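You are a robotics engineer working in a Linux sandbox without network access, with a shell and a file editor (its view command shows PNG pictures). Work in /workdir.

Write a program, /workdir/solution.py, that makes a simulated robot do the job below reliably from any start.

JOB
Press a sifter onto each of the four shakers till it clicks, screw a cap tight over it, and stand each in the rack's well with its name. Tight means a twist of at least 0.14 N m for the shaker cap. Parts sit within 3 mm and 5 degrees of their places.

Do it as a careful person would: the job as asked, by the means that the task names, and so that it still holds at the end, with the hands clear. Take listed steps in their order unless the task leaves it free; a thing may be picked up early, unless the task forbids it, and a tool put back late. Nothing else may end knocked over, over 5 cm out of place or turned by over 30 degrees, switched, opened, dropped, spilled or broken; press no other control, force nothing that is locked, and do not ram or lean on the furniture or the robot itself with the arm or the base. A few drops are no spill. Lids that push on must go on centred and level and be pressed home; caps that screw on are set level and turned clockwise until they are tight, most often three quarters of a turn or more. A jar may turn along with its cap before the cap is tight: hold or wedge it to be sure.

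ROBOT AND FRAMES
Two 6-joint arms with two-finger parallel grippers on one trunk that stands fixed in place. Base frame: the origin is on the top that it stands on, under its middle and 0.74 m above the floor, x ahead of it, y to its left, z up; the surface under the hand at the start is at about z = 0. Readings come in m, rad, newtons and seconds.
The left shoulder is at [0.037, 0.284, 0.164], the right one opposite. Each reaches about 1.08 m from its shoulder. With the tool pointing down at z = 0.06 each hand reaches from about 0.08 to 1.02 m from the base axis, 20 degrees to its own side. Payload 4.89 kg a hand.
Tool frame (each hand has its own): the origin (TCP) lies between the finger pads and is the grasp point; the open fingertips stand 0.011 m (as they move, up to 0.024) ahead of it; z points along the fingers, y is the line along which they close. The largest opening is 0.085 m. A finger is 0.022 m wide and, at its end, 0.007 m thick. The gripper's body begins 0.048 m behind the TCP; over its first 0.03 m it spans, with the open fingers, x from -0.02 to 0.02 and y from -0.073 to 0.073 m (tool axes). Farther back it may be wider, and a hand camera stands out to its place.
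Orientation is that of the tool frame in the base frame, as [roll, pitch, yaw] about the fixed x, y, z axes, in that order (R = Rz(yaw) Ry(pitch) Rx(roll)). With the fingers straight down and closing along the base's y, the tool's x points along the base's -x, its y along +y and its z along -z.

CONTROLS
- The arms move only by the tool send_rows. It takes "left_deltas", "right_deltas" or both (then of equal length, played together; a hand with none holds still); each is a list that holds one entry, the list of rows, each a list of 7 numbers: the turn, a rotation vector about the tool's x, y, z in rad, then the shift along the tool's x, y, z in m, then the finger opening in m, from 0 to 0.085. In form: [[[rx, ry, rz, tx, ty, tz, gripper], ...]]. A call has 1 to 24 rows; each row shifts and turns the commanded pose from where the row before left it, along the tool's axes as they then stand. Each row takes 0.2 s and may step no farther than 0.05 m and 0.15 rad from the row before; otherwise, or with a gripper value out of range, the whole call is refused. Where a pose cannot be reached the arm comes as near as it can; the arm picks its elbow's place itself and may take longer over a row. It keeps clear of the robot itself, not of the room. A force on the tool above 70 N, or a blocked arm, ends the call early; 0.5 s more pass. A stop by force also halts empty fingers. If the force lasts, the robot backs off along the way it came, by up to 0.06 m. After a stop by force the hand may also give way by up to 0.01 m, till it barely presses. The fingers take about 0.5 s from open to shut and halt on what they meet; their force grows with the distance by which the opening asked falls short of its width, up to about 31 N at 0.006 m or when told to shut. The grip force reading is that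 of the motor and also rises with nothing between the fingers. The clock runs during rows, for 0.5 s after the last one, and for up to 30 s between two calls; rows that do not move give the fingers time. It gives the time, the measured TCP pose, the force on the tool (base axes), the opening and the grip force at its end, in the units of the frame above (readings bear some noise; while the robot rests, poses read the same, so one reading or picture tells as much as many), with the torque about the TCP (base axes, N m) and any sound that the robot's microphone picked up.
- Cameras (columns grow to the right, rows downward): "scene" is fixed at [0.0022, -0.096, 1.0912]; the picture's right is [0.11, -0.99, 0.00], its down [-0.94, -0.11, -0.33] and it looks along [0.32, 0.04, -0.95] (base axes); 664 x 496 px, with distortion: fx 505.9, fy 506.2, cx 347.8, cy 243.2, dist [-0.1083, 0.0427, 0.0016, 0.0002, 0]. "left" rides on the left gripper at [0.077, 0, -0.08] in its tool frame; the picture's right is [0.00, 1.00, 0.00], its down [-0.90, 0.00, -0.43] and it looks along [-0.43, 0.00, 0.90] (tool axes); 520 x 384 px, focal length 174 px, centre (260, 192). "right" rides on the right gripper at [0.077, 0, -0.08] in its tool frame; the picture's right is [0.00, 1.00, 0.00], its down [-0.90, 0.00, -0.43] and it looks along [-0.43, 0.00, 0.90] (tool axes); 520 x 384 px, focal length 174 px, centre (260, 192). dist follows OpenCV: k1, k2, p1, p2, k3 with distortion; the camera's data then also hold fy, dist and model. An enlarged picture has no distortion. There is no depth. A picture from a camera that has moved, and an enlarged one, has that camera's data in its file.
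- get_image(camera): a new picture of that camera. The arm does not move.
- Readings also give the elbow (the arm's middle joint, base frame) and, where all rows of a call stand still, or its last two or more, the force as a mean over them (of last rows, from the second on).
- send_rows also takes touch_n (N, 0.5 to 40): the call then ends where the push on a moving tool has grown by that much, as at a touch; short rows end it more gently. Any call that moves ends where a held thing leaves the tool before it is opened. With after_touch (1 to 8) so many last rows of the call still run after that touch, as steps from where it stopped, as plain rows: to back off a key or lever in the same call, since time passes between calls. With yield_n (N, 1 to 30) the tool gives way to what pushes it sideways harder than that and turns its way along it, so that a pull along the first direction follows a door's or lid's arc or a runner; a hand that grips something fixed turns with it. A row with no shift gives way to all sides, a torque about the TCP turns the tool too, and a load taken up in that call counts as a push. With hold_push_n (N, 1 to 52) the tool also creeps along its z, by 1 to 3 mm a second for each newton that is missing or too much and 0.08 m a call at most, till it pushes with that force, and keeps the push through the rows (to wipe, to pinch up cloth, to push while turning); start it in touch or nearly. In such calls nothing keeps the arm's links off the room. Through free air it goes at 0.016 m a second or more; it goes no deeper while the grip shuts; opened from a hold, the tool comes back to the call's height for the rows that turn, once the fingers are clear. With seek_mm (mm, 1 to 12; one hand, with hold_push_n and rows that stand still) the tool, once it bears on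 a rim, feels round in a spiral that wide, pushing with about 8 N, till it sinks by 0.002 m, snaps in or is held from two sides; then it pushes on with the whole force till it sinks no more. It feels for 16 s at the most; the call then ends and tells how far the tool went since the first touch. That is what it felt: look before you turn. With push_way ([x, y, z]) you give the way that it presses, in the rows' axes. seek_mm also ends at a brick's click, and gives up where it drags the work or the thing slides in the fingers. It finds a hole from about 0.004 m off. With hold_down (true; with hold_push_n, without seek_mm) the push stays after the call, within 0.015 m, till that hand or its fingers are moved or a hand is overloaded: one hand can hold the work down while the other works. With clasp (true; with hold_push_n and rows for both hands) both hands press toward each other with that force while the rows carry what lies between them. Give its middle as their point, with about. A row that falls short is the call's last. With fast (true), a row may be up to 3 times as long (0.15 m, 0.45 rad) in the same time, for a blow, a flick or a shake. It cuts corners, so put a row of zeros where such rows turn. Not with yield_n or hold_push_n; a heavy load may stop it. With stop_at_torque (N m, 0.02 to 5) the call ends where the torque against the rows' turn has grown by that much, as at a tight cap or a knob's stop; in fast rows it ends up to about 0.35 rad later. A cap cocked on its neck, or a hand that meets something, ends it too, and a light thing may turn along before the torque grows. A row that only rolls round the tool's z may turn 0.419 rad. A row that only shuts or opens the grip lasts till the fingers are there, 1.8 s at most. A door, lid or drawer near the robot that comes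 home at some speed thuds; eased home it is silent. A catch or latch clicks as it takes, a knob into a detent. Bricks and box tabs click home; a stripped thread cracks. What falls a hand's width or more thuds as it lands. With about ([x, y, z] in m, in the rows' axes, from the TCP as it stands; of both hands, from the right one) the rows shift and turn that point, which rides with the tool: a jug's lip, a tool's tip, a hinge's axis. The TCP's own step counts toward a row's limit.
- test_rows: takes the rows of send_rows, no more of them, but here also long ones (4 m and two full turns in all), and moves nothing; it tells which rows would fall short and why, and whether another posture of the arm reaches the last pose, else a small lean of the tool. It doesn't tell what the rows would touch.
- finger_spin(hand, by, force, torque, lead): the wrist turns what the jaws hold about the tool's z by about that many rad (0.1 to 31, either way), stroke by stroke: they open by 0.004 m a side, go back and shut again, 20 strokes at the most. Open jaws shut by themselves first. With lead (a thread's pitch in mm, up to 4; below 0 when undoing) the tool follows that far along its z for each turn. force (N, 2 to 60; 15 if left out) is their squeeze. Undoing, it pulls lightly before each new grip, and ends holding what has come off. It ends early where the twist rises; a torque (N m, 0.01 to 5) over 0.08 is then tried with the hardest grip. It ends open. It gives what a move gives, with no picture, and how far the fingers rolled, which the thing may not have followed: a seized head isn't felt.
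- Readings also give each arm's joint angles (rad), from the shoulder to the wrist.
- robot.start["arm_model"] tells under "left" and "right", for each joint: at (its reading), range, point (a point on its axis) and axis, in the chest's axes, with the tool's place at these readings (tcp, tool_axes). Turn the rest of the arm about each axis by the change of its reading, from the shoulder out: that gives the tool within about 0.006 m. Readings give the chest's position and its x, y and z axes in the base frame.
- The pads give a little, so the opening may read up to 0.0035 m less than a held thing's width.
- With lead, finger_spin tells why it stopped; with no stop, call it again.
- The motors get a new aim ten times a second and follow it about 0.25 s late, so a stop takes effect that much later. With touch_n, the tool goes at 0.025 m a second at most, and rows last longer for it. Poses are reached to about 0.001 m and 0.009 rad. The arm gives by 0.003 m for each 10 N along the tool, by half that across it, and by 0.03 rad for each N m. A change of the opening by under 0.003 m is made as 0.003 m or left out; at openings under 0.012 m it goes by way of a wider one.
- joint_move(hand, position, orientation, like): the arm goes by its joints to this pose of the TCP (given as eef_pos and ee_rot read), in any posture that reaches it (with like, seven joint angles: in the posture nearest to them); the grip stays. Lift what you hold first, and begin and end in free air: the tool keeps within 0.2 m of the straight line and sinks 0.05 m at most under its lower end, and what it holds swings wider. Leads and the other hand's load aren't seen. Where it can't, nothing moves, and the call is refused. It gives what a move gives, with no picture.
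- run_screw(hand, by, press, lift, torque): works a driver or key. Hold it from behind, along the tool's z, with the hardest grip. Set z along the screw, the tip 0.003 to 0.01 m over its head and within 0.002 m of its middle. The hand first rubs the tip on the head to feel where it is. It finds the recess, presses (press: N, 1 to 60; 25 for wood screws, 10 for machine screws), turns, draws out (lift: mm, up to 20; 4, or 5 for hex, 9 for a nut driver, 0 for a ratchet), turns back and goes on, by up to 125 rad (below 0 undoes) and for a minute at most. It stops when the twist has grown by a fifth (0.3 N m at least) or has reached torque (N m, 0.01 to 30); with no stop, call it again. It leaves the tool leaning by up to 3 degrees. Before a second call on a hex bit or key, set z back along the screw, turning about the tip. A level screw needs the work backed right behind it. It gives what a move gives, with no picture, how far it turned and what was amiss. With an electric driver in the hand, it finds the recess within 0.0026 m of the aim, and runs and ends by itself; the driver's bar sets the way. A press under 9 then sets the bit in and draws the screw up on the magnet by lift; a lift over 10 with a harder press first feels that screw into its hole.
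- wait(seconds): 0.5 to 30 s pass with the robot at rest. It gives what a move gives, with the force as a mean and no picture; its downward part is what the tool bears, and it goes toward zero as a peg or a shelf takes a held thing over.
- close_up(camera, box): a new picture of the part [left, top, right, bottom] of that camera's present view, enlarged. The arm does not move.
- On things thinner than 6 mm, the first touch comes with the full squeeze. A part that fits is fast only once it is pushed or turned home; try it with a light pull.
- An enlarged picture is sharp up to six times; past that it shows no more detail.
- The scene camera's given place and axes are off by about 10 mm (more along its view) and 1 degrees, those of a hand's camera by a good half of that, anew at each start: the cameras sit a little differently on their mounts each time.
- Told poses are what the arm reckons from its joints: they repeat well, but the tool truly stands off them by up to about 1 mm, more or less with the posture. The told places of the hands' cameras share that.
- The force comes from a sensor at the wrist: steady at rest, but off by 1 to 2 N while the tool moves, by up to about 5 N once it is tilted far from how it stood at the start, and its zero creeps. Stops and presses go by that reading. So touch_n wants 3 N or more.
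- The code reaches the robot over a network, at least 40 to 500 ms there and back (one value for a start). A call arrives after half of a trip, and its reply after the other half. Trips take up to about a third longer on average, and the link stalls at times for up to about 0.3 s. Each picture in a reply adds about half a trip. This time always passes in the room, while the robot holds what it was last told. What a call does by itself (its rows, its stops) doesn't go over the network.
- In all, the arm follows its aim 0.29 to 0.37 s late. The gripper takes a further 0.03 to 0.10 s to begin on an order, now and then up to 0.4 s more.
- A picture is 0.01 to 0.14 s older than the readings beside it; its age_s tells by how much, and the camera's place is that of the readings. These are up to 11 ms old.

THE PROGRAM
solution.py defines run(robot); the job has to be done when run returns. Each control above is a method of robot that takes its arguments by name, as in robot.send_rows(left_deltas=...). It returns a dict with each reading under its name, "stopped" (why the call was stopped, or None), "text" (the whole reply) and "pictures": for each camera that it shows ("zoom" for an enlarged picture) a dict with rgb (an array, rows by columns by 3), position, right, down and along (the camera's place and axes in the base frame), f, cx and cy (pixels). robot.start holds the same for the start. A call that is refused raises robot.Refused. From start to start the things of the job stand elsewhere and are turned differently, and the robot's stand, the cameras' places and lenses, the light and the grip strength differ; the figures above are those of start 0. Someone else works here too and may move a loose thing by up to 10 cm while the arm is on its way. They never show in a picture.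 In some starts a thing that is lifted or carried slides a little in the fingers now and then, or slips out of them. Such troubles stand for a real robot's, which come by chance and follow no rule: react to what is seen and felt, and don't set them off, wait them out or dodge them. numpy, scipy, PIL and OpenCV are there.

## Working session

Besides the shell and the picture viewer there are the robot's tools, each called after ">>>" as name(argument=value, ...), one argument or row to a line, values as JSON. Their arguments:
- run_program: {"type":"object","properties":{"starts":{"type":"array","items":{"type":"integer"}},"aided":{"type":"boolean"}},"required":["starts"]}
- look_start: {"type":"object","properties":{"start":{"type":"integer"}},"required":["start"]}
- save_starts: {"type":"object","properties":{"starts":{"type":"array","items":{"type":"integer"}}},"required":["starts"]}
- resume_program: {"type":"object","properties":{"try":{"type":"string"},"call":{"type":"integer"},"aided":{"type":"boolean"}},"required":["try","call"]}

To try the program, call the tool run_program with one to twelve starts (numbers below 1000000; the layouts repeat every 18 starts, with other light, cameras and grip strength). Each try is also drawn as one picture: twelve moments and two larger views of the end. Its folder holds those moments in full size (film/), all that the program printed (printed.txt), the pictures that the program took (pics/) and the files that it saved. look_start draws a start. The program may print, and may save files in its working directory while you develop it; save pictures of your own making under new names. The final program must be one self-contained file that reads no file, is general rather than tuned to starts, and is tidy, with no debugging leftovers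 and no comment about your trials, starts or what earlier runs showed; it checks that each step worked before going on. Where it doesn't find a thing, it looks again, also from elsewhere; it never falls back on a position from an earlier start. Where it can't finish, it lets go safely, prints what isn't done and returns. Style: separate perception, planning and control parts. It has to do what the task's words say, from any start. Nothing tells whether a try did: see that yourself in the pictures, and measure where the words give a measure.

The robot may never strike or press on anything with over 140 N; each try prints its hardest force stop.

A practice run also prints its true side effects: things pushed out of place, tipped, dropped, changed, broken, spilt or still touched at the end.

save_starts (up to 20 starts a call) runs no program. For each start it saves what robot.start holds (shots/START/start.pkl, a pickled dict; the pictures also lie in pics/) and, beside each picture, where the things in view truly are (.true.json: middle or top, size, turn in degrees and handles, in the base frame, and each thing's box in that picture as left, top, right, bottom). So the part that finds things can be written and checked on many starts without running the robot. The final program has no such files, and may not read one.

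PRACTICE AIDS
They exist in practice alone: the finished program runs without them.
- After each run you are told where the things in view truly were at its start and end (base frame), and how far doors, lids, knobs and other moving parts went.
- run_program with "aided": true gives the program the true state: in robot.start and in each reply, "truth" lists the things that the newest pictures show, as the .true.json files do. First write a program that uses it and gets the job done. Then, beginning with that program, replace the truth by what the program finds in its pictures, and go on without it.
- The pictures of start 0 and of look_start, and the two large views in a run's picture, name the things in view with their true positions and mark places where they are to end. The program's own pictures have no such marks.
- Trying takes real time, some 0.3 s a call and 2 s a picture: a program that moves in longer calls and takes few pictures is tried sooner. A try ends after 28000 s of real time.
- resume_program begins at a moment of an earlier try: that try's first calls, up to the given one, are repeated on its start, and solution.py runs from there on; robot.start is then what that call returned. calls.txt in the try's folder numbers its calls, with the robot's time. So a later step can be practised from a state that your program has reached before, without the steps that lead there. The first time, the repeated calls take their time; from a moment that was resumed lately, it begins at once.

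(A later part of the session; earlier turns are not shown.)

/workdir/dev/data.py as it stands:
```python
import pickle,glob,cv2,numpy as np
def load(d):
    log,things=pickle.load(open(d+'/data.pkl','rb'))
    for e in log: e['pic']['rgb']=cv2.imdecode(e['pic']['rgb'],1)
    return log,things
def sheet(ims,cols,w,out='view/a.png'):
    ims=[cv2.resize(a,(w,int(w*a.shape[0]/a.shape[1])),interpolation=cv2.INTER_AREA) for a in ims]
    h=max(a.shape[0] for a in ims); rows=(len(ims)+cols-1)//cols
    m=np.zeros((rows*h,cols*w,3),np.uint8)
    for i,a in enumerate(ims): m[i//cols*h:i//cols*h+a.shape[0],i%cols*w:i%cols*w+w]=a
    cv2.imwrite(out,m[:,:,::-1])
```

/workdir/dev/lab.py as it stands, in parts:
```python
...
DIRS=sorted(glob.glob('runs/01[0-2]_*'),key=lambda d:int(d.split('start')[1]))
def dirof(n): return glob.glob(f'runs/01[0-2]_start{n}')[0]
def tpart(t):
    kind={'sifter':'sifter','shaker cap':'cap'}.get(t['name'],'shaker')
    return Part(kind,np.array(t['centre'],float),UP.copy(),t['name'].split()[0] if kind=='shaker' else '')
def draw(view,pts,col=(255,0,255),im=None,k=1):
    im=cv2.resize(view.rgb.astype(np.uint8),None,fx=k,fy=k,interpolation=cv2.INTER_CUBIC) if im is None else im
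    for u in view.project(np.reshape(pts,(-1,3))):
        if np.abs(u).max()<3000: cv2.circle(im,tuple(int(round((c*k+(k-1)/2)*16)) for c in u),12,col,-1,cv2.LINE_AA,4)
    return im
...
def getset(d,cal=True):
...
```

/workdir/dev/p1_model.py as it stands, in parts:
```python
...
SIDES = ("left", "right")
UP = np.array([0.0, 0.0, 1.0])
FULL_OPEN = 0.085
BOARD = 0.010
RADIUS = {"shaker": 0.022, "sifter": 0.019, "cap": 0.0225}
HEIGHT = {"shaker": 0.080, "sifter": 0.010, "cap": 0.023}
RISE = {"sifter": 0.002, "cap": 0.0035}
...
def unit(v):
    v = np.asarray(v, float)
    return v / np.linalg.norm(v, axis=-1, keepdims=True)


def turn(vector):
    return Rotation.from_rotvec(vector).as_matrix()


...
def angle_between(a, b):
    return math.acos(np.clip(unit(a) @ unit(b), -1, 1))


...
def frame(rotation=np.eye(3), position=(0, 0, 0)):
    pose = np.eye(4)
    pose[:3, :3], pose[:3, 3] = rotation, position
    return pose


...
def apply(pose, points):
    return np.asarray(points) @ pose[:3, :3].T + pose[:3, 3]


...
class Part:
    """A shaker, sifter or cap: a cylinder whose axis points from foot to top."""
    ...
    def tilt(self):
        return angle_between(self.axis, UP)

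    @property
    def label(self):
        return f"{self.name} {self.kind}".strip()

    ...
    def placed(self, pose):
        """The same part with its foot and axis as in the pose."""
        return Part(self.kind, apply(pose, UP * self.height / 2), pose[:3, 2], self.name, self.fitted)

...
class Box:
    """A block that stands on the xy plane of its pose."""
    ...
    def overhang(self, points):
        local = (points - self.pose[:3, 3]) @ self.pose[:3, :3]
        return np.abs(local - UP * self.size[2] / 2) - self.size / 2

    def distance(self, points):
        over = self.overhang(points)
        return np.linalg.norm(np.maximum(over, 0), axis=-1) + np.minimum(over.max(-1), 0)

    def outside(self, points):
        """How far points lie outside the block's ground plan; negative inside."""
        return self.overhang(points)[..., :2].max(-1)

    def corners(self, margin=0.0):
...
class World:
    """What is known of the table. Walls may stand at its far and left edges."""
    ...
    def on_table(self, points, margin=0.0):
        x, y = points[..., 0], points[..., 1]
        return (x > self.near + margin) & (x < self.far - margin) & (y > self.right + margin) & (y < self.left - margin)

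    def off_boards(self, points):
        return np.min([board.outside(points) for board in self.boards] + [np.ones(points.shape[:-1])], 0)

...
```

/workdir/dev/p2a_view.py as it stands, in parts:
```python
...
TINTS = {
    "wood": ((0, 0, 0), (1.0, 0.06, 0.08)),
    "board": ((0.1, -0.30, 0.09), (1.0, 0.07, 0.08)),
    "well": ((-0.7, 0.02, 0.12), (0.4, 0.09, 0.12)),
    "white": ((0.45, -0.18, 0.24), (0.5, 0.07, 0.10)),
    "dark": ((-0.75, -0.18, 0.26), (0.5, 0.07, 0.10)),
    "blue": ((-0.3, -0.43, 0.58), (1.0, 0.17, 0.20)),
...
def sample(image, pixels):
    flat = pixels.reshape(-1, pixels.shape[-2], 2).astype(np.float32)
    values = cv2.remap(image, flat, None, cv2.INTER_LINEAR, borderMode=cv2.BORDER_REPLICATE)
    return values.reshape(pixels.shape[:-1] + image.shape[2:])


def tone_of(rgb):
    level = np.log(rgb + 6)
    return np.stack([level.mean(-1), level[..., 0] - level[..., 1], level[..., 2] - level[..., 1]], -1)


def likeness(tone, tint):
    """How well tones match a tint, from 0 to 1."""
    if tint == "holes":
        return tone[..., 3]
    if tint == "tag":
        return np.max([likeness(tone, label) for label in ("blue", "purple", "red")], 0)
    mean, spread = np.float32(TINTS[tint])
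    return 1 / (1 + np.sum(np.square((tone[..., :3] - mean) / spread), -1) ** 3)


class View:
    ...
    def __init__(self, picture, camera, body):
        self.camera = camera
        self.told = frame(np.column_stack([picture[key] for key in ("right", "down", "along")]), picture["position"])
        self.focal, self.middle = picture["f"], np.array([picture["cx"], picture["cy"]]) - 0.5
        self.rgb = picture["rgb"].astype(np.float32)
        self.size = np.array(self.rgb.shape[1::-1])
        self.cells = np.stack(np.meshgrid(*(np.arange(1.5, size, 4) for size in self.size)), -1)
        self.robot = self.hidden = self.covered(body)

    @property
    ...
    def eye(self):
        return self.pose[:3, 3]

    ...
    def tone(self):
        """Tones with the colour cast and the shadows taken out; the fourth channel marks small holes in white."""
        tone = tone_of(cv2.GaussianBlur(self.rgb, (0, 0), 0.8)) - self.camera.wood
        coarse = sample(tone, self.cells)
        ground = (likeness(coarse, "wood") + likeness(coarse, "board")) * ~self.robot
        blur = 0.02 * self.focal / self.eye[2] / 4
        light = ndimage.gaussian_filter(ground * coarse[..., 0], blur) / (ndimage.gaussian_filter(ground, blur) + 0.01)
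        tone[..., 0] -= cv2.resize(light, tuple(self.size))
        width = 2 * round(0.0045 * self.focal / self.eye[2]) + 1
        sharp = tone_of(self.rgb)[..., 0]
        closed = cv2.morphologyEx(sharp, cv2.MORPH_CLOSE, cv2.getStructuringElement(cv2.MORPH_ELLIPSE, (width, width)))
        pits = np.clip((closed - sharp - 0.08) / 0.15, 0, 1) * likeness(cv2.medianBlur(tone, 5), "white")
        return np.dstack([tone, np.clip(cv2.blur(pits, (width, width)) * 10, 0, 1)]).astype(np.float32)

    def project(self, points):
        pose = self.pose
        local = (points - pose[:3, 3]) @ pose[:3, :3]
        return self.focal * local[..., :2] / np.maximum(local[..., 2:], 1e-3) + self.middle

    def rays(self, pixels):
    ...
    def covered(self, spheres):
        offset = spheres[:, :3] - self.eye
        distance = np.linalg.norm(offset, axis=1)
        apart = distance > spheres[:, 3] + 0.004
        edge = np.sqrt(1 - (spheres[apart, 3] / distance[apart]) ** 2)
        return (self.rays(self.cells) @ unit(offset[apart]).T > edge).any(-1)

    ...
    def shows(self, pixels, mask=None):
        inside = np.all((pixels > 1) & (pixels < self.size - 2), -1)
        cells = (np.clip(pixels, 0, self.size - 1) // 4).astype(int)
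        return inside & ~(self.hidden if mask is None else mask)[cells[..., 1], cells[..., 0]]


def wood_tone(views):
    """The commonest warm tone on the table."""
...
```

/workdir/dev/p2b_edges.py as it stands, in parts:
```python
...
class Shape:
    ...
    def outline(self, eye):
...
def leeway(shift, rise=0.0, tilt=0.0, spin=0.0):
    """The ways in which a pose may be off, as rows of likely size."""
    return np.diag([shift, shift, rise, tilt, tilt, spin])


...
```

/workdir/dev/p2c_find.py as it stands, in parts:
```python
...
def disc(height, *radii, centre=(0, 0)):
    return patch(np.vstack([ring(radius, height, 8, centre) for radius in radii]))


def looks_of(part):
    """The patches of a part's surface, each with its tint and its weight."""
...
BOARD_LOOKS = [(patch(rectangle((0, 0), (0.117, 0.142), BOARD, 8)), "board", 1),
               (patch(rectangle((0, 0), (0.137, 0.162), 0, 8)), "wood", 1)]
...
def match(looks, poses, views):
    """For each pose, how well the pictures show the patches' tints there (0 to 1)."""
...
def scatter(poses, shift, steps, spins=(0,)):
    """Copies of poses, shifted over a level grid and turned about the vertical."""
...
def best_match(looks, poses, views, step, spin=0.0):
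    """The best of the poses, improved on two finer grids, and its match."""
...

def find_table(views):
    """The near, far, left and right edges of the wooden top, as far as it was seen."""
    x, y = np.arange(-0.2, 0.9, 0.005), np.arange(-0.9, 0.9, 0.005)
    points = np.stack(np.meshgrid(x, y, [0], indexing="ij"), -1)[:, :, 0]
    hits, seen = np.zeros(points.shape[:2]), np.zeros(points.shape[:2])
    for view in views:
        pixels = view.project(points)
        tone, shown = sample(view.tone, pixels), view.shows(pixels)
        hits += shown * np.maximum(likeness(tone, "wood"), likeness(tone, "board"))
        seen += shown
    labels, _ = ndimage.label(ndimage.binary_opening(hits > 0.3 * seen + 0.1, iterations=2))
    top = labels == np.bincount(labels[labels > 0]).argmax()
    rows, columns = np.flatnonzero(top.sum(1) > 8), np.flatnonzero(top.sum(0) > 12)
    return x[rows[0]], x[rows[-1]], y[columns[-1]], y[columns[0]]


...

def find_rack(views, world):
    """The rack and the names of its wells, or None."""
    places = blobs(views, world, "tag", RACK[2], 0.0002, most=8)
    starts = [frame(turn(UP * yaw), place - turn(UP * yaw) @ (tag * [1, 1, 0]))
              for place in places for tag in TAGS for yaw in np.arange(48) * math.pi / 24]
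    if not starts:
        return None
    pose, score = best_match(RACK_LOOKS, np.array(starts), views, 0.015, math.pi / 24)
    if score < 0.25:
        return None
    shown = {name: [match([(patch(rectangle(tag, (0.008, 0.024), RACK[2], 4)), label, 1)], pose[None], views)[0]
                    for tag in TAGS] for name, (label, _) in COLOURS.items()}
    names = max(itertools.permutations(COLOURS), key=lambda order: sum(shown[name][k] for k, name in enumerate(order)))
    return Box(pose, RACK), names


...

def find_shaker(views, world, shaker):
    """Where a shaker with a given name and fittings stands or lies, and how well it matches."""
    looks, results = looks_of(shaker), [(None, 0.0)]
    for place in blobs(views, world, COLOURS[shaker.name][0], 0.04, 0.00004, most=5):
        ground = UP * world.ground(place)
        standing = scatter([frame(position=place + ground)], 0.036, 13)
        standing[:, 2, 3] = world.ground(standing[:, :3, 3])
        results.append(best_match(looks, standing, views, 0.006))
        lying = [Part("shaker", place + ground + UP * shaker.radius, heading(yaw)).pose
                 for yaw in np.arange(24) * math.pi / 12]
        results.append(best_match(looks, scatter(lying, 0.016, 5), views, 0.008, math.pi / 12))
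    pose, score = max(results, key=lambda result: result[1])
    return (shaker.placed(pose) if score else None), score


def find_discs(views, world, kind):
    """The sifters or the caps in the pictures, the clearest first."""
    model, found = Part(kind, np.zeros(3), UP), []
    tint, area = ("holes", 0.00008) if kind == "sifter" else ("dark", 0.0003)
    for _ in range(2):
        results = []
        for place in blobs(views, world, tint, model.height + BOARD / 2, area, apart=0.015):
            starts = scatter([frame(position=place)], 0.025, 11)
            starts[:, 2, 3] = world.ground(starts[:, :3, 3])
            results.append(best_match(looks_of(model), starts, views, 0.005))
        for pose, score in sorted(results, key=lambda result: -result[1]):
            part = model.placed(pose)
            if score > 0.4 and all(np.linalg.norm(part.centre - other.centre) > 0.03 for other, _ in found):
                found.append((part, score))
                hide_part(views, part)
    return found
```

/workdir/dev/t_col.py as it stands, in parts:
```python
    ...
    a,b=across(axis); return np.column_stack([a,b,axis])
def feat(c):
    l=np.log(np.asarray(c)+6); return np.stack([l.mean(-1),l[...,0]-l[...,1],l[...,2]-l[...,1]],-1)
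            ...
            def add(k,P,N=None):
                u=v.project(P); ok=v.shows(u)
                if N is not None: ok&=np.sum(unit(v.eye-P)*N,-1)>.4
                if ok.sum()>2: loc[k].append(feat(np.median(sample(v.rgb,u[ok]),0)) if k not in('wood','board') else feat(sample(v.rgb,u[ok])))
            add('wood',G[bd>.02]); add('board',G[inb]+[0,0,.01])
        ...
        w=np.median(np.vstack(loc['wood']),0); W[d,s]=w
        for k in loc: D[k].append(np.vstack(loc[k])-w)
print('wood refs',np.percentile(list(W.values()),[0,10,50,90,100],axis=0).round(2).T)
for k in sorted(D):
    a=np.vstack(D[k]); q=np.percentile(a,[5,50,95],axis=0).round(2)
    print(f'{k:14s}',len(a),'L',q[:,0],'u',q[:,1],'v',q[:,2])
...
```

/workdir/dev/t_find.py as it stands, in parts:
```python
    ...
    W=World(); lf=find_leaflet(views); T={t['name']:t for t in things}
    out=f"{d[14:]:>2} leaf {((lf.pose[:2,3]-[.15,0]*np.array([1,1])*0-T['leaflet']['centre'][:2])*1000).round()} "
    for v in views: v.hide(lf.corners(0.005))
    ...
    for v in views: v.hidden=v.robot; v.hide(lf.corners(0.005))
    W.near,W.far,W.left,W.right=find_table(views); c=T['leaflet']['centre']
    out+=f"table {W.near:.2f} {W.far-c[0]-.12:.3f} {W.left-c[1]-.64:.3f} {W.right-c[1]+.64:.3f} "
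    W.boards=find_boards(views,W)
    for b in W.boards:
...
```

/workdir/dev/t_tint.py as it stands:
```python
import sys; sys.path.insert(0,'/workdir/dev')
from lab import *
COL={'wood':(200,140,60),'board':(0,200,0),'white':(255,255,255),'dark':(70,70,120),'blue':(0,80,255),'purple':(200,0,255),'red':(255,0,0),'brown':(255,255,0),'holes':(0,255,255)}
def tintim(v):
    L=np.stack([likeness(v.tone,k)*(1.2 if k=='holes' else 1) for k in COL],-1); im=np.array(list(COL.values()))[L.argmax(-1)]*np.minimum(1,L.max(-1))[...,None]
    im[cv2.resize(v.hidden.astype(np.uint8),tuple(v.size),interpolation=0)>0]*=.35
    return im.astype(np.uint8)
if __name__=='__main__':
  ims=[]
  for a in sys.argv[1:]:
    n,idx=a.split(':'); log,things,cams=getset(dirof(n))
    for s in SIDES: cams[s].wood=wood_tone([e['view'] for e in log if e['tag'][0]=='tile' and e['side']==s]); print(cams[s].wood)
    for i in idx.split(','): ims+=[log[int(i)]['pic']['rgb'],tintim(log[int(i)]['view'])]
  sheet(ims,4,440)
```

```bash
cd /workdir; python3 - <<'E'
s=open('dev/p2a_view.py').read()
a=s.index('        tone = tone_of(cv2.Gauss'); b=s.index('        width = 2 * round')
s=s[:a]+'''        rgb = cv2.GaussianBlur(self.rgb, (0, 0), 0.8)
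        tone = tone_of(rgb) - self.camera.wood
        sunlit_wood = (rgb[..., 0] > 250) & (rgb[..., 2] < rgb[..., 1] - 30)
        tone[sunlit_wood] = tone[sunlit_wood] * [1, 0, 0]
        coarse = sample(tone, self.cells)
        light, known = np.zeros_like(coarse), np.zeros_like(coarse)
        for tint in ("wood", "board"):
            ground = (likeness(coarse, tint, 1.8) > 0.5) & ~self.robot
            light[ground], known[ground] = coarse[ground] - TINTS[tint][0], 1
        blur = 0.025 * self.focal / self.eye[2] / 4
        light, known = (ndimage.gaussian_filter(layer, (blur, blur, 0)) for layer in (light, known))
        tone -= cv2.resize(light / (known + 0.04), tuple(self.size))
'''+s[b:]
s=s.replace('def likeness(tone, tint):','def likeness(tone, tint, loose=1.0):').replace('- mean) / spread), -1)','- mean) / (spread * loose)), -1)')
s=s.replace('"dark": ((-0.75, -0.18, 0.26), (0.5, 0.07, 0.10))','"dark": ((-0.75, -0.18, 0.26), (0.55, 0.09, 0.12))')
s=s.replace('''likeness(cv2.medianBlur(tone, 5), "white")''','''likeness(cv2.blur(tone, (width, width)), "white", 1.2)''')
s=s.replace('''        return np.dstack([tone, np.clip(cv2.blur(pits, (width, width)) * 10, 0, 1)]).astype(np.float32)''','''        return np.dstack([tone, np.clip(cv2.blur(pits, (width, width)) * 12, 0, 1)]).astype(np.float32)''')
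open('dev/p2a_view.py','w').write(s)
s=open('dev/p2c_find.py').read()
a=s.index('def find_table'); b=s.index('def find_rack')
s=s[:a]+'''def regions(views, tints, area):
    """The connected stretches of the table's plane that show the tints, each as its points, largest first."""
    points = np.stack(np.meshgrid(np.arange(-0.2, 0.9, 0.005), np.arange(-0.9, 0.9, 0.005), [0]), -1)[:, :, 0]
    hits, seen = np.zeros(points.shape[:2]), np.zeros(points.shape[:2])
    for view in views:
        pixels = view.project(points)
        tone, shown = sample(view.tone, pixels), view.shows(pixels)
        hits += shown * np.max([likeness(tone, tint) for tint in tints], 0)
        seen += shown
    labels, count = ndimage.label(ndimage.binary_opening(hits > 0.3 * seen + 0.1, iterations=2))
    stretches = [points[labels == index + 1] for index in range(count)]
    return sorted((stretch for stretch in stretches if len(stretch) * 0.005 ** 2 > area), key=len, reverse=True)


def find_table(views):
    """The near, far, right and left edges of the table's top, or None."""
    for top in regions(views, ("wood", "board"), 0.3):
        return (*np.percentile(top[:, 0], [0.3, 99.8]), *np.percentile(top[:, 1], [0.2, 99.8]))
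    return None


def find_boards(views):
    boards = []
    for stretch in regions(views, ("board",), 0.015):
        starts = scatter([frame(position=stretch.mean(0))], 0.075, 11, np.arange(18) * math.pi / 18)
        pose, score = best_match(BOARD_LOOKS, starts, views, 0.015, math.pi / 18)
        if score > 0.45 and all(board.outside(pose[:3, 3]) > 0 for board in boards):
            pose, _ = fit(SHAPES["board"], pose, views, leeway(0.005, spin=0.03), 0.008)
            boards.append(Box(pose, np.array([0.25, 0.30, BOARD])))
    return boards


'''+s[b:]
s=s.replace('''            if score > 0.4 and all(np.linalg.norm(part.centre - other.centre) > 0.03 for other, _ in found):''','''            if (score > 0.4 and world.on_table(part.centre)
                    and all(np.linalg.norm(part.centre - other.centre) > 0.03 for other, _ in found)):''')
open('dev/p2c_find.py','w').write(s)
s=open('dev/t_find.py').read()
s=s.replace('W.near,W.far,W.left,W.right=','W.near,W.far,W.right,W.left=').replace('find_boards(views,W)','find_boards(views)')
s=s.replace("[.15,0]*np.array([1,1])*0","np.array([-.043,0])")
s=s.replace("er>8 or","er>11 or")
open('dev/t_find.py','w').write(s)
E
time python3 dev/t_find.py
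```

```text
 1 leaf [ 4. -2.] rack [4. 2.] -0.2 spgc table -0.06 -0.011 -0.009 0.001 b [ 0. -1.] 0.3 b [0. 0.] 0.1  5s
   sal 0.55/2 pep 0.61/1 gar 0.65/1 cay 0.90/1 cap 0.86/1 cap 0.83/2 cap 0.80/10 cap 0.78/1 sif 1.01/1 sif 1.01/1 sif 1.00/1 sif 1.00/0  12 2s
 6 leaf [-3.  1.] rack [-4.  1.] 0.0 spgc table -0.06 -0.005 -0.005 0.005 b [-0. -1.] 0.4 b [-0. -0.] -0.3  4s
   sal 0.90/2 pep 0.68/1 gar 0.49/1 cay 0.84/0 cap 0.88/13!![0.48 0.46 0.01] cap 0.81/1 cap 0.79/1 cap 0.76/8 sif 1.01/1 sif 1.01/1 sif 1.01/1 sif 1.00/1  12 1s
18 leaf [1. 3.] rack [-3.  3.] -0.1 spgc table -0.07 0.005 -0.005 0.005 b [ 0. -0.] 0.4 b [-0.  0.] 0.2  4s
   sal 0.54/2 pep 0.66/1 gar 0.48/1 cay 0.79/6 cap 0.86/8 cap 0.69/1 cap 0.69/5 cap 0.68/1 sif 1.02/1 sif 1.02/1 sif 0.99/1 sif 0.99/0  12 2s
20 leaf [2. 6.] rack [-5.  3.] 0.0 spgc table -0.06 -0.008 -0.007 0.003 b [0. 0.] 0.4 b [-0.  0.] 0.4  5s
   sal 0.63/1 pep 0.65/1 gar 0.65/3 cay 0.82/3 cap 0.90/1 cap 0.87/480!![0.71 0.21 0.01] cap 0.82/1 cap 0.76/1 cap 0.66/10 sif 1.02/2 sif 1.01/1 sif 1.00/1 sif 0.99/1  13 2s
21 leaf [ 8. -3.] rack [-4. -2.] 0.0 spgc table -0.06 -0.012 -0.036 -0.031 b [ 0. -0.] -0.0 b [ 0. -1.] 0.4  5s
   sal 0.59/2 pep 0.57/2 gar 0.63/1 cay 0.77/3 cap 0.92/1 cap 0.83/6 cap 0.79/1 cap 0.71/1 sif 1.01/1 sif 1.01/1 sif 0.99/1 sif 0.99/1 sif 0.90/99!![ 0.54 -0.12  0.  ] sif 0.82/87!![ 0.53 -0.05  0.  ]  14 2s
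22 leaf [ 5. -0.] rack [2. 0.] 1.1 spgc table -0.06 -0.010 -0.005 0.005 b [-0. -1.] 0.0 b [0. 0.] -0.1  5s
   sal 0.48/1 pep 0.71/2 gar 0.51/2 cay 0.72/3 cap 0.89/2 cap 0.87/7 cap 0.82/2 cap 0.71/1 sif 1.02/0 sif 1.00/1 sif 0.97/6 sif 0.83/10  12 1s
23 leaf [ 2. -2.] rack [-1.  1.] -0.5 spgc table -0.06 0.000 -0.005 0.005 b [-0. -1.] -0.2 b [-0. -1.] -0.3  6s
   sal 0.86/4 pep 0.58/3 gar 0.59/1 cay 0.84/3 cap 0.84/1 cap 0.78/1 cap 0.77/1 cap 0.69/1 sif 1.00/2 sif 0.99/1 sif 0.90/7 sif 0.79/2  12 2s
25 leaf [1. 7.] rack [-0.  6.] -0.2 spgc table -0.06 -0.004 0.027 0.037 b [-0. -0.] -0.3 b [-0. -0.] 0.4  5s
   sal 0.53/2 pep 0.60/3 gar 0.74/2 cay 0.68/2 cap 0.91/465!![ 0.7  -0.59  0.01] cap 0.83/424!![ 0.67 -0.19  0.01] cap 0.77/1 cap 0.73/1 cap 0.71/1 cap 0.64/1 sif 1.01/1 sif 1.01/1 sif 1.01/1 sif 1.00/0  14 2s
26 leaf [ 9. -3.] rack [ 1. -1.] -2.2 spgc table -0.06 -0.019 0.013 0.023 b [0. 0.] -0.0 b [1. 0.] 0.4  4s
   sal 0.42/2 pep 0.69/1 gar 0.64/0 cay 0.75/3 cap 0.92/1 cap 0.80/1 cap 0.78/1 cap 0.73/1 sif 1.01/1 sif 1.00/0 sif 0.99/1 sif 0.96/8  12 2s
27 leaf [0. 5.] rack [-8.  2.] -2.8 spgc table -0.06 0.001 -0.019 -0.009 b [-0. -0.] 0.1 b [ 1. -0.] -0.5  6s
   sal 0.50/2 pep 0.70/1 gar 0.53/1 cay 0.79/1 cap 0.90/1 cap 0.85/3 cap 0.83/7 cap 0.68/1 sif 1.01/0 sif 0.98/1 sif 0.91/7 sif 0.80/9  12 3s
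28 leaf [5. 7.] rack [-2. -1.] 0.0 spgc table -0.06 -0.005 -0.005 0.005 b [0. 0.] 0.1 b [1. 0.] -0.2  6s
   sal 0.52/2 pep 0.56/1 gar 0.83/2 cay 0.76/5 cap 0.98/579!![0.7  0.57 0.01] cap 0.82/1 cap 0.75/1 cap 0.71/1 cap 0.60/1 cap 0.40/581!![ 0.47 -0.54  0.01] sif 1.02/1 sif 1.00/1 sif 0.97/1 sif 0.96/1  14 2s
29 leaf [5. 3.] rack [ 0. -2.] 0.0 spgc table -0.06 -0.010 -0.005 0.005 b [ 0. -0.] 0.3 b [1. 0.] 0.2  5s
   sal 0.60/1 pep 0.54/3 gar 0.69/1 cay 0.76/1 cap 0.80/2 cap 0.72/5 cap 0.68/1 cap 0.68/1 sif 1.02/0 sif 1.00/1 sif 0.92/8 sif 0.84/1  12 2s
30 leaf [ 3. -3.] rack [-4. -7.] -1.0 spgc table -0.06 -0.025 -0.003 0.007 b [-0.  0.] -0.4 b [0. 0.] 0.4  5s
   sal 0.39/13!![ 0.38 -0.5   0.04] pep 0.62/1 gar 0.51/2 cay 0.84/6 cap 0.92/2 cap 0.83/2 cap 0.70/1 cap 0.69/1 sif 1.01/1 sif 1.01/1 sif 0.99/1 sif 0.82/9  12 2s
31 leaf [3. 0.] rack [ 2. -1.] 0.2 spgc table -0.07 -0.004 -0.033 -0.023 b [0. 0.] -0.3 b [-0.  0.] -0.5  6s
   sal 0.86/1 pep 0.71/1 gar 0.60/1 cay 0.83/3 cap 0.83/1 cap 0.80/4 cap 0.77/1 cap 0.76/1 sif 1.01/1 sif 1.01/1 sif 1.01/1 sif 0.84/8  12 2s
32 leaf [3. 5.] rack [-6.  6.] -1.1 spgc table -0.06 -0.020 -0.007 0.003 b [-0.  0.] 0.4 b [-0.  1.] 0.4  5s
   sal 0.61/1 pep 0.68/2 gar 0.81/1 cay 0.80/3 cap 0.96/427!![0.7  0.62 0.01] cap 0.91/1 cap 0.85/9 cap 0.72/8 cap 0.67/1 sif 1.00/1 sif 0.99/1 sif 0.99/6 sif 0.98/0  13 1s
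33 leaf [9. 1.] rack [ 4. -1.] 1.1 spgc table -0.06 -0.032 -0.001 0.009 b [1. 0.] 0.2 b [ 0. -0.] -0.3  4s
   sal 0.50/17!![ 0.2  -0.36  0.04] pep 0.65/2 gar 0.55/2 cay 0.86/2 cap 0.94/1 cap 0.90/1 cap 0.82/1 cap 0.78/1 sif 1.01/0 sif 1.01/1 sif 1.01/2 sif 0.76/9 sif 0.70/299!![ 0.2  -0.34  0.02]  13 2s
34 leaf [11.  0.] rack [9. 5.] -0.8 spgc table -0.06 -0.007 -0.026 -0.016 b [-1. -1.] -0.3 b [-0. -1.] 0.0  6s
   sal 0.49/3 pep 0.58/1 gar 0.43/1 cay 0.66/5 cap 0.83/1 cap 0.83/1 cap 0.80/2 sif 1.01/1 sif 1.01/0 sif 0.92/1 sif 0.91/1  11 3s
35 leaf [11.  0.] rack [11.  8.] 0.0 spgc table -0.06 -0.014 -0.030 -0.020 b [-0.  0.] 0.2 b [-0. -1.] -0.5  4s
   sal 0.48/3 pep 0.56/3 gar 0.53/2 cay 0.68/3 cap 0.92/1 cap 0.75/1 cap 0.72/1 cap 0.71/1 sif 0.99/2 sif 0.95/8 sif 0.90/8 sif 0.87/8  12 2s
real	2m6.680s
user	2m12.032s
sys	0m0.699s
```

```bash
cd /workdir; python3 - <<'E'
s=open('dev/p2a_view.py').read()
s=s.replace('''        self.robot = self.hidden = self.covered(body)
''','''        self.body = body
        self.unmask()

    def unmask(self):
        """Hide only what the robot covers."""
        self.robot = self.hidden = self.covered(self.body)
''')
s=s.replace('''        pose = self.pose
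        corners = corners[(corners - pose[:3, 3]) @ pose[:3, 2] > 0.02]
''','''        pose = self.pose
        corners = np.linspace(corners[:, None], corners[None], 9).reshape(-1, 3)
        corners = corners[(corners - pose[:3, 3]) @ pose[:3, 2] > 0.02]
''')
open('dev/p2a_view.py','w').write(s)
s=open('dev/p2c_find.py').read()
a=s.index('def find_shaker')
s=s[:a]+'''def resting_poses(part, world, eye):
    """Poses in which a part may rest and look as it does from the eye: level, or leaning on a board's edge."""
    edge = world.off_boards(part.centre)
    near_edge = abs(edge) < part.radius + 0.012
    lying = part.tilt > 1
    axes = [(unit(part.axis * [1, 1, 0]) if lying else UP, ground)
            for ground in ((0, BOARD) if near_edge else (float(world.ground(part.centre)),))]
    if near_edge and not lying:
        away = unit([world.off_boards(part.centre + step) - edge for step in np.eye(3) * 1e-4])
        axes += [(math.cos(tilt) * UP + math.sin(tilt) * away, 0) for tilt in (0.25, 0.45)]
    poses = []
    for axis, ground in axes:
        height = ground + part.height / 2 * axis[2] + part.radius * math.hypot(*axis[:2])
        centre = part.centre + (eye - part.centre) * (height - part.centre[2]) / (eye[2] - part.centre[2])
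        poses.append(Part(part.kind, centre, axis).pose)
    return poses


def fit_part(part, poses, views, ways, reach):
    """The best fit of a part from any of the poses, and its edges' strength."""
    shape = SHAPES[" ".join([part.kind, *part.fitted[-1:]])]
    spins = np.arange(3) * math.pi / 9 if "sifter" in (part.kind, *part.fitted[-1:]) else (0,)
    results = []
    for pose, spin in itertools.product(poses, spins):
        all_ways = np.vstack([ways, [0, 0, 0, *(0.3 * pose[:3, 2])]])
        results.append(fit(shape, pose @ frame(turn(UP * spin)), views, all_ways, reach))
    pose, strength = max(results, key=lambda result: result[1])
    return part.placed(pose), strength


def measure(part, views, world, reach=0.008):
    """A part's exact pose where it rests, and the strength of its edges there."""
    eye = views[-1].eye
    views = [view for view in views if view.shows(view.project(part.centre), view.robot)]
    if not views:
        return part, 0.0
    poses = resting_poses(part, world, eye if len(views) == 1 else part.centre + UP)
    if part.tilt > 1:
        return fit_part(part, poses, views, leeway(0.004, 0.001, 0.02, 0.1), reach)
    level, strength = fit_part(part, [pose for pose in poses if pose[2, 2] > 0.999], views, leeway(0.004), reach)
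    if any(pose[2, 2] < 0.999 for pose in poses):
        leaning, other = fit_part(part, poses, views, leeway(0.004, 0.002, 0.12), reach)
        if leaning.tilt > 0.12 and other > 1.04 * strength:
            return leaning, other
    return level, strength


'''+s[a:]
s=s.replace('''            if (score > 0.4 and world.on_table(part.centre)
''','''            if (score > 0.4 and world.on_table(part.centre) and world.leaflet[0].distance(part.centre) > 0.005
''')
open('dev/p2c_find.py','w').write(s)
E
cat > dev/t_meas.py <<'E'
import sys; sys.path.insert(0,'/workdir/dev')
from lab import *
import collections
AX=pickle.load(open('dev/axes.pkl','rb')); rng=np.random.default_rng(0)
R=collections.defaultdict(list); t0=time.time()
for d in ([dirof(n) for n in sys.argv[1:]] or DIRS):
    log,things,cams=getset(d)
    for s in SIDES: cams[s].wood=wood_tone([e['view'] for e in log if e['tag'][0]=='tile' and e['side']==s])
    W=World(); W.boards=[Box(frame(turn(UP*math.radians(t['yaw'])),(*t['centre'][:2],0)),np.array(t['size'])) for t in things if t['name']=='green board']
    for t in things:
        vs=[e['view'] for e in log if e['tag'][0]=='part' and e['tag'][2]==tuple(t['centre'])]
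        if not vs or t['name']=='shaker rack': continue
        p=tpart(t)
        if d.endswith(('t20','t32')) and p.kind=='shaker' and p.name in('salt','cayenne'): continue
        if t['tilt']>80: p.axis=turn(UP*rng.normal()*.08)@AX[d,p.name]
        p.centre=p.centre+rng.uniform(-.005,.005,3)*[1,1,0]
        v=vs[-1]; m,st=measure(p,[v],W); er=(m.centre-t['centre'])*1000; dt=math.degrees(m.tilt)-t['tilt']
        sc=match(looks_of(m),m.pose[None],[v])[0]
        key=p.kind+(' lying' if t['tilt']>80 else ' lean' if t['tilt']>1 else '')
        R[key].append((np.linalg.norm(er[:2]),abs(er[2]),abs(dt),st,sc))
        if np.abs(er).max()>1.6 or abs(dt)>3: print(d[14:],p.label,t['centre'],t['tilt'],'err',er.round(1),'dtilt %.1f st %.2f'%(dt,st))
for k,a in R.items(): print(k,len(a),'xy,z,tilt,strength,match\n  min',np.min(a,0).round(2),'med',np.median(a,0).round(2),'max',np.max(a,0).round(2))
print(time.time()-t0)
E
python3 dev/t_meas.py
```

```text
6 cap [0.222, 0.473, 0.018] 20 err [ 0.4  0.5 -1.8] dtilt -2.9 st 0.49
20 cap [0.229, -0.506, 0.018] 19 err [-0.3 -0.8 -1.8] dtilt -1.3 st 0.57
22 salt shaker [0.229, -0.386, 0.05] 0 err [2.  0.6 0. ] dtilt 0.0 st 0.39
22 cap [0.506, -0.387, 0.018] 17 err [-0.   0.1 -2. ] dtilt -0.4 st 0.47
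23 garlic shaker [0.439, -0.05, 0.05] 0 err [-1.  -1.8  0. ] dtilt 0.0 st 0.45
23 cap [0.178, -0.062, 0.012] 0 err [ 0.1 -1.8 -0.5] dtilt 0.0 st 0.58
28 cap [0.231, -0.013, 0.012] 0 err [-1.6  0.3 -0.5] dtilt 0.0 st 0.53
28 sifter [0.064, -0.089, 0.005] 0 err [-1.9 -0.  -0. ] dtilt 0.0 st 0.67
28 pepper shaker [0.159, 0.488, 0.04] 0 err [ 2.5 -4.1  0. ] dtilt 0.0 st 0.00
32 cap [0.185, -0.199, 0.018] 17 err [ 0.6  0.8 -2.1] dtilt -1.4 st 0.54
32 cap [0.206, -0.356, 0.017] 16 err [-1.7  0.1 -5.5] dtilt -16.0 st 0.62
33 salt shaker [0.198, -0.344, 0.05] 0 err [  6.6  -0.4 -10. ] dtilt 0.0 st 0.38
34 cap [0.374, -0.569, 0.02] 25 err [ 1.5 -0.  -3.6] dtilt -1.8 st 0.56
shaker 56 xy,z,tilt,strength,match
  min [0.2  0.   0.   0.   0.02] med [0.58 0.   0.   0.46 0.33] max [ 6.65 10.    0.    0.55  0.56]
shaker lying 12 xy,z,tilt,strength,match
  min [0.25 0.03 0.07 0.24 0.65] med [0.5  0.32 0.38 0.48 0.85] max [1.22 0.79 0.74 0.57 0.93]
cap 62 xy,z,tilt,strength,match
  min [0.01 0.5  0.   0.51 0.64] med [0.54 0.5  0.   0.56 0.93] max [1.78 0.5  0.   0.65 1.  ]
sifter 57 xy,z,tilt,strength,match
  min [0.01 0.   0.   0.54 0.87] med [0.41 0.   0.   0.67 1.01] max [1.88 0.   0.   0.78 1.01]
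cap lean 10 xy,z,tilt,strength,match
  min [0.09 0.02 0.4  0.47 0.38] med [0.7  1.79 1.36 0.57 0.82] max [ 1.71  5.5  16.    0.62  1.  ]
sifter lean 15 xy,z,tilt,strength,match
  min [0.29 0.1  0.1  0.6  0.92] med [0.77 0.43 0.82 0.63 1.  ] max [1.29 1.16 1.57 0.75 1.01]
45.9365234375
```

```bash
cd /workdir; python3 - <<'E'
s=open('dev/p1_model.py').read()
s=s.replace('''        """How far points lie outside the block's ground plan; negative inside."""
        return self.overhang(points)[..., :2].max(-1)
''','''        """How far points lie outside the block's ground plan with its round corners; negative inside."""
        over = self.overhang(points)[..., :2] + CORNER
        return np.linalg.norm(np.maximum(over, 0), axis=-1) + np.minimum(over.max(-1), 0) - CORNER
''').replace('BOARD = 0.010\n','BOARD = 0.010\nCORNER = 0.012\n')
open('dev/p1_model.py','w').write(s)
s=open('dev/p2c_find.py').read()
a=s.index('def resting_poses'); b=s.index('def fit_part')
s=s[:a]+'''def set_down(part, axis, ground, eye):
    """The part turned to an axis and moved along the line of sight till it touches the ground."""
    height = ground + part.height / 2 * abs(axis[2]) + part.radius * math.hypot(*axis[:2])
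    centre = part.centre + (eye - part.centre) * (height - part.centre[2]) / (eye[2] - part.centre[2])
    return Part(part.kind, centre, axis, part.name, part.fitted)


'''+s[b:]
a=s.index('def measure'); b=s.index('def find_shaker')
s=s[:a]+'''def measure(part, views, world, reach=0.008):
    """A part's exact pose and the strength of its edges: level on table or board, or leaning on a board's edge."""
    views = [view for view in views if view.shows(view.project(part.centre), view.robot)]
    if not views:
        return part, 0.0
    eye = views[0].eye if len(views) == 1 else part.centre + UP
    edge = world.off_boards(part.centre)
    near_edge = abs(edge) < part.radius + 0.012
    axis = unit(part.axis * [1, 1, 0]) if part.lying else UP * np.sign(part.axis[2])
    ways = leeway(0.004, 0.001, 0.02, 0.1) if part.lying else leeway(0.004)
    results = []
    for ground in (0, BOARD) if near_edge else (world.ground(part.centre),):
        level, strength = fit_part(part, [set_down(part, axis, ground, eye).pose], views, ways, reach)
        clear = world.off_boards(level.centre)
        stable = clear < 0.003 if ground else clear > part.radius - 0.003
        results.append((level, strength * (1 if stable else 0.8)))
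    if near_edge and not part.lying:
        away = unit([world.off_boards(part.centre + step) - edge for step in np.eye(3) * 1e-4])
        starts = [set_down(part, axis * math.cos(tilt) + axis[2] * away * math.sin(tilt), 0, eye).pose
                  for tilt in (0.26, 0.42)]
        leaning, strength = fit_part(part, starts, views, leeway(0.004, 0.002, 0.08), reach)
        if leaning.tilt > 0.15 and 0 < world.off_boards(leaning.centre) < part.radius + 0.008:
            results.append((set_down(leaning, leaning.axis, 0, eye), 0.95 * strength))
    return max(results, key=lambda result: result[1])


'''+s[b:]
open('dev/p2c_find.py','w').write(s)
s=open('dev/p1_model.py').read()
s=s.replace('''        return angle_between(self.axis, UP)

''','''        return math.acos(min(1.0, abs(self.axis[2])))

    @property
    def lying(self):
        return self.tilt > 1

''')
open('dev/p1_model.py','w').write(s)
E
python3 dev/t_meas.py | head -14
cat > dev/t_dbg.py <<'E'
import sys; sys.path.insert(0,'/workdir/dev')
from lab import *
from t_tint import tintim
log,things,cams=getset(dirof(34))
for s in SIDES: cams[s].wood=wood_tone([e['view'] for e in log if e['tag'][0]=='tile' and e['side']==s])
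views=[e['view'] for e in log if e['tag'][0]=='tile']
for t in things:
    if 'cap' in t['name']:
        p=tpart(t); print(t['centre'],match(looks_of(p),p.pose[None],views).round(2),[sample(v.tone,v.project(disc(.023,.007,.014)[:,:3]+p.foot)).mean(0).round(2).tolist() for v in views if v.shows(v.project(p.top))][:4])
E
python3 dev/t_dbg.py
```

```text
1 cap [0.202, 0.232, 0.017] 16 err [0.3 0.9 2.2] dtilt 6.4 st 0.59
6 cap [0.222, 0.473, 0.018] 20 err [-2.8  3.3  3.5] dtilt -20.0 st 0.38
22 salt shaker [0.229, -0.386, 0.05] 0 err [2.  0.6 0. ] dtilt 0.0 st 0.39
23 garlic shaker [0.439, -0.05, 0.05] 0 err [-1.  -1.8  0. ] dtilt 0.0 st 0.45
23 cap [0.178, -0.062, 0.012] 0 err [ 0.1 -1.8 -0.5] dtilt 0.0 st 0.58
28 cap [0.231, -0.013, 0.012] 0 err [-1.6  0.3 -0.5] dtilt 0.0 st 0.53
28 sifter [0.064, -0.089, 0.005] 0 err [-1.9 -0.  -0. ] dtilt 0.0 st 0.67
28 pepper shaker [0.159, 0.488, 0.04] 0 err [ 2.5 -4.1  0. ] dtilt 0.0 st 0.00
33 salt shaker [0.198, -0.344, 0.05] 0 err [ 3.6 -0.4  0. ] dtilt 0.0 st 0.35
shaker 56 xy,z,tilt,strength,match
  min [0.2  0.   0.   0.   0.02] med [0.58 0.   0.   0.46 0.33] max [4.82 0.   0.   0.55 0.56]
shaker lying 12 xy,z,tilt,strength,match
  min [0.25 0.03 0.07 0.24 0.65] med [0.5  0.32 0.38 0.48 0.85] max [1.22 0.79 0.74 0.57 0.93]
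cap 62 xy,z,tilt,strength,match
[0.374, -0.569, 0.02] [0.26] [[-0.4000000059604645, -0.12999999523162842, 0.1899999976158142, 0.029999999329447746], [-0.44999998807907104, -0.11999999731779099, 0.1899999976158142, 0.019999999552965164], [-0.44999998807907104, -0.11999999731779099, 0.15000000596046448, 0.009999999776482582]]
[0.46, -0.028, 0.012] [0.82] [[-0.44999998807907104, -0.1899999976158142, 0.23999999463558197, 0.0], [-0.4300000071525574, -0.1899999976158142, 0.25, 0.0], [-0.5, -0.18000000715255737, 0.23999999463558197, 0.0], [-0.46000000834465027, -0.18000000715255737, 0.25, 0.0]]
[0.266, -0.584, 0.022] [0.58] [[-0.3400000035762787, -0.1899999976158142, 0.2800000011920929, 0.0], [-0.5099999904632568, -0.17000000178813934, 0.27000001072883606, 0.0], [-0.30000001192092896, -0.15000000596046448, 0.2199999988079071, 0.1899999976158142], [-0.019999999552965164, -0.12999999523162842, 0.14000000059604645, 0.5799999833106995]]
[0.206, -0.06, 0.012] [0.82] [[-0.47999998927116394, -0.18000000715255737, 0.25, 0.0], [-0.4399999976158142, -0.1899999976158142, 0.25999999046325684, 0.009999999776482582], [-0.3499999940395355, -0.1899999976158142, 0.25, 0.0], [-0.46000000834465027, -0.18000000715255737, 0.25, 0.0]]
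```

```bash
cd /workdir; sed -e 's/^def feat(c):/def feat(c): return np.asarray(c)[...,:3]\ndef feat0(c):/' -e 's/sample(v.rgb,/sample(v.tone,/g' -e 's/^    boards=/    for s in SIDES: cams[s].wood=wood_tone([e["view"] for e in log if e["tag"][0]=="tile" and e["side"]==s])\n    boards=/' -e 's/np.vstack(loc\[k\])-w/np.vstack(loc[k])/' -e '/^pickle.dump/,$d' -e 's/\[5,50,95\]/[8,50,92]/' dev/t_col.py > dev/t_col2.py; python3 dev/t_col2.py | tail -22
cat > dev/t_dbg.py <<'E'
import sys; sys.path.insert(0,'/workdir/dev')
from lab import *
ims=[]
for n,c in ((22,(0.229, -0.386, 0.05)),(33,(0.198, -0.344, 0.05)),(6,(0.222, 0.473, 0.018)),(1,(0.202, 0.232, 0.017))):
    log,things,cams=getset(dirof(n))
    W=World(); W.boards=[Box(frame(turn(UP*math.radians(t['yaw'])),(*t['centre'][:2],0)),np.array(t['size'])) for t in things if t['name']=='green board']
    t=[t for t in things if tuple(t['centre'])==c][0]; p=tpart(t)
    v=[e['view'] for e in log if e['tag'][0]=='part' and e['tag'][2]==c][-1]
    m,st=measure(p,[v],W); print(m.centre-p.centre,m.tilt,st,W.off_boards(p.centre))
    im=draw(v,apply(m.pose,SHAPES[m.kind].outline(apply(np.linalg.inv(m.pose),v.eye))[:,:3]),k=2)
    u=(v.project(m.centre)*2).astype(int); ims.append(im[max(0,u[1]-300):u[1]+300,u[0]-300:u[0]+300])
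sheet(ims,4,480)
E
python3 dev/t_dbg.py
```

```text
[0.00192473 0.00078281 0.        ] 0.0 0.3820893466472626 -0.03291680708587133
[ 0.00356548 -0.00031498  0.        ] 0.0 0.3475002348423004 -0.001413138680312287
[-0.00055232  0.00071737  0.0035    ] 0.0 0.3698856830596924 -0.0019932400861827314
[0.00031177 0.00076838 0.00251806] 0.4101531124301228 0.5883081674575805 0.015153866244650566Traceback (most recent call last):
  File "/workdir/dev/t_col2.py", line 21, in <module>
    inb=np.any([(np.abs((G-b.pose[:3,3])@b.pose[:3,:3])[:,:2]<b.half[:2]-.015).all(1) for b in boards],0)
                                                              ^^^^^^
AttributeError: 'Box' object has no attribute 'half'
```

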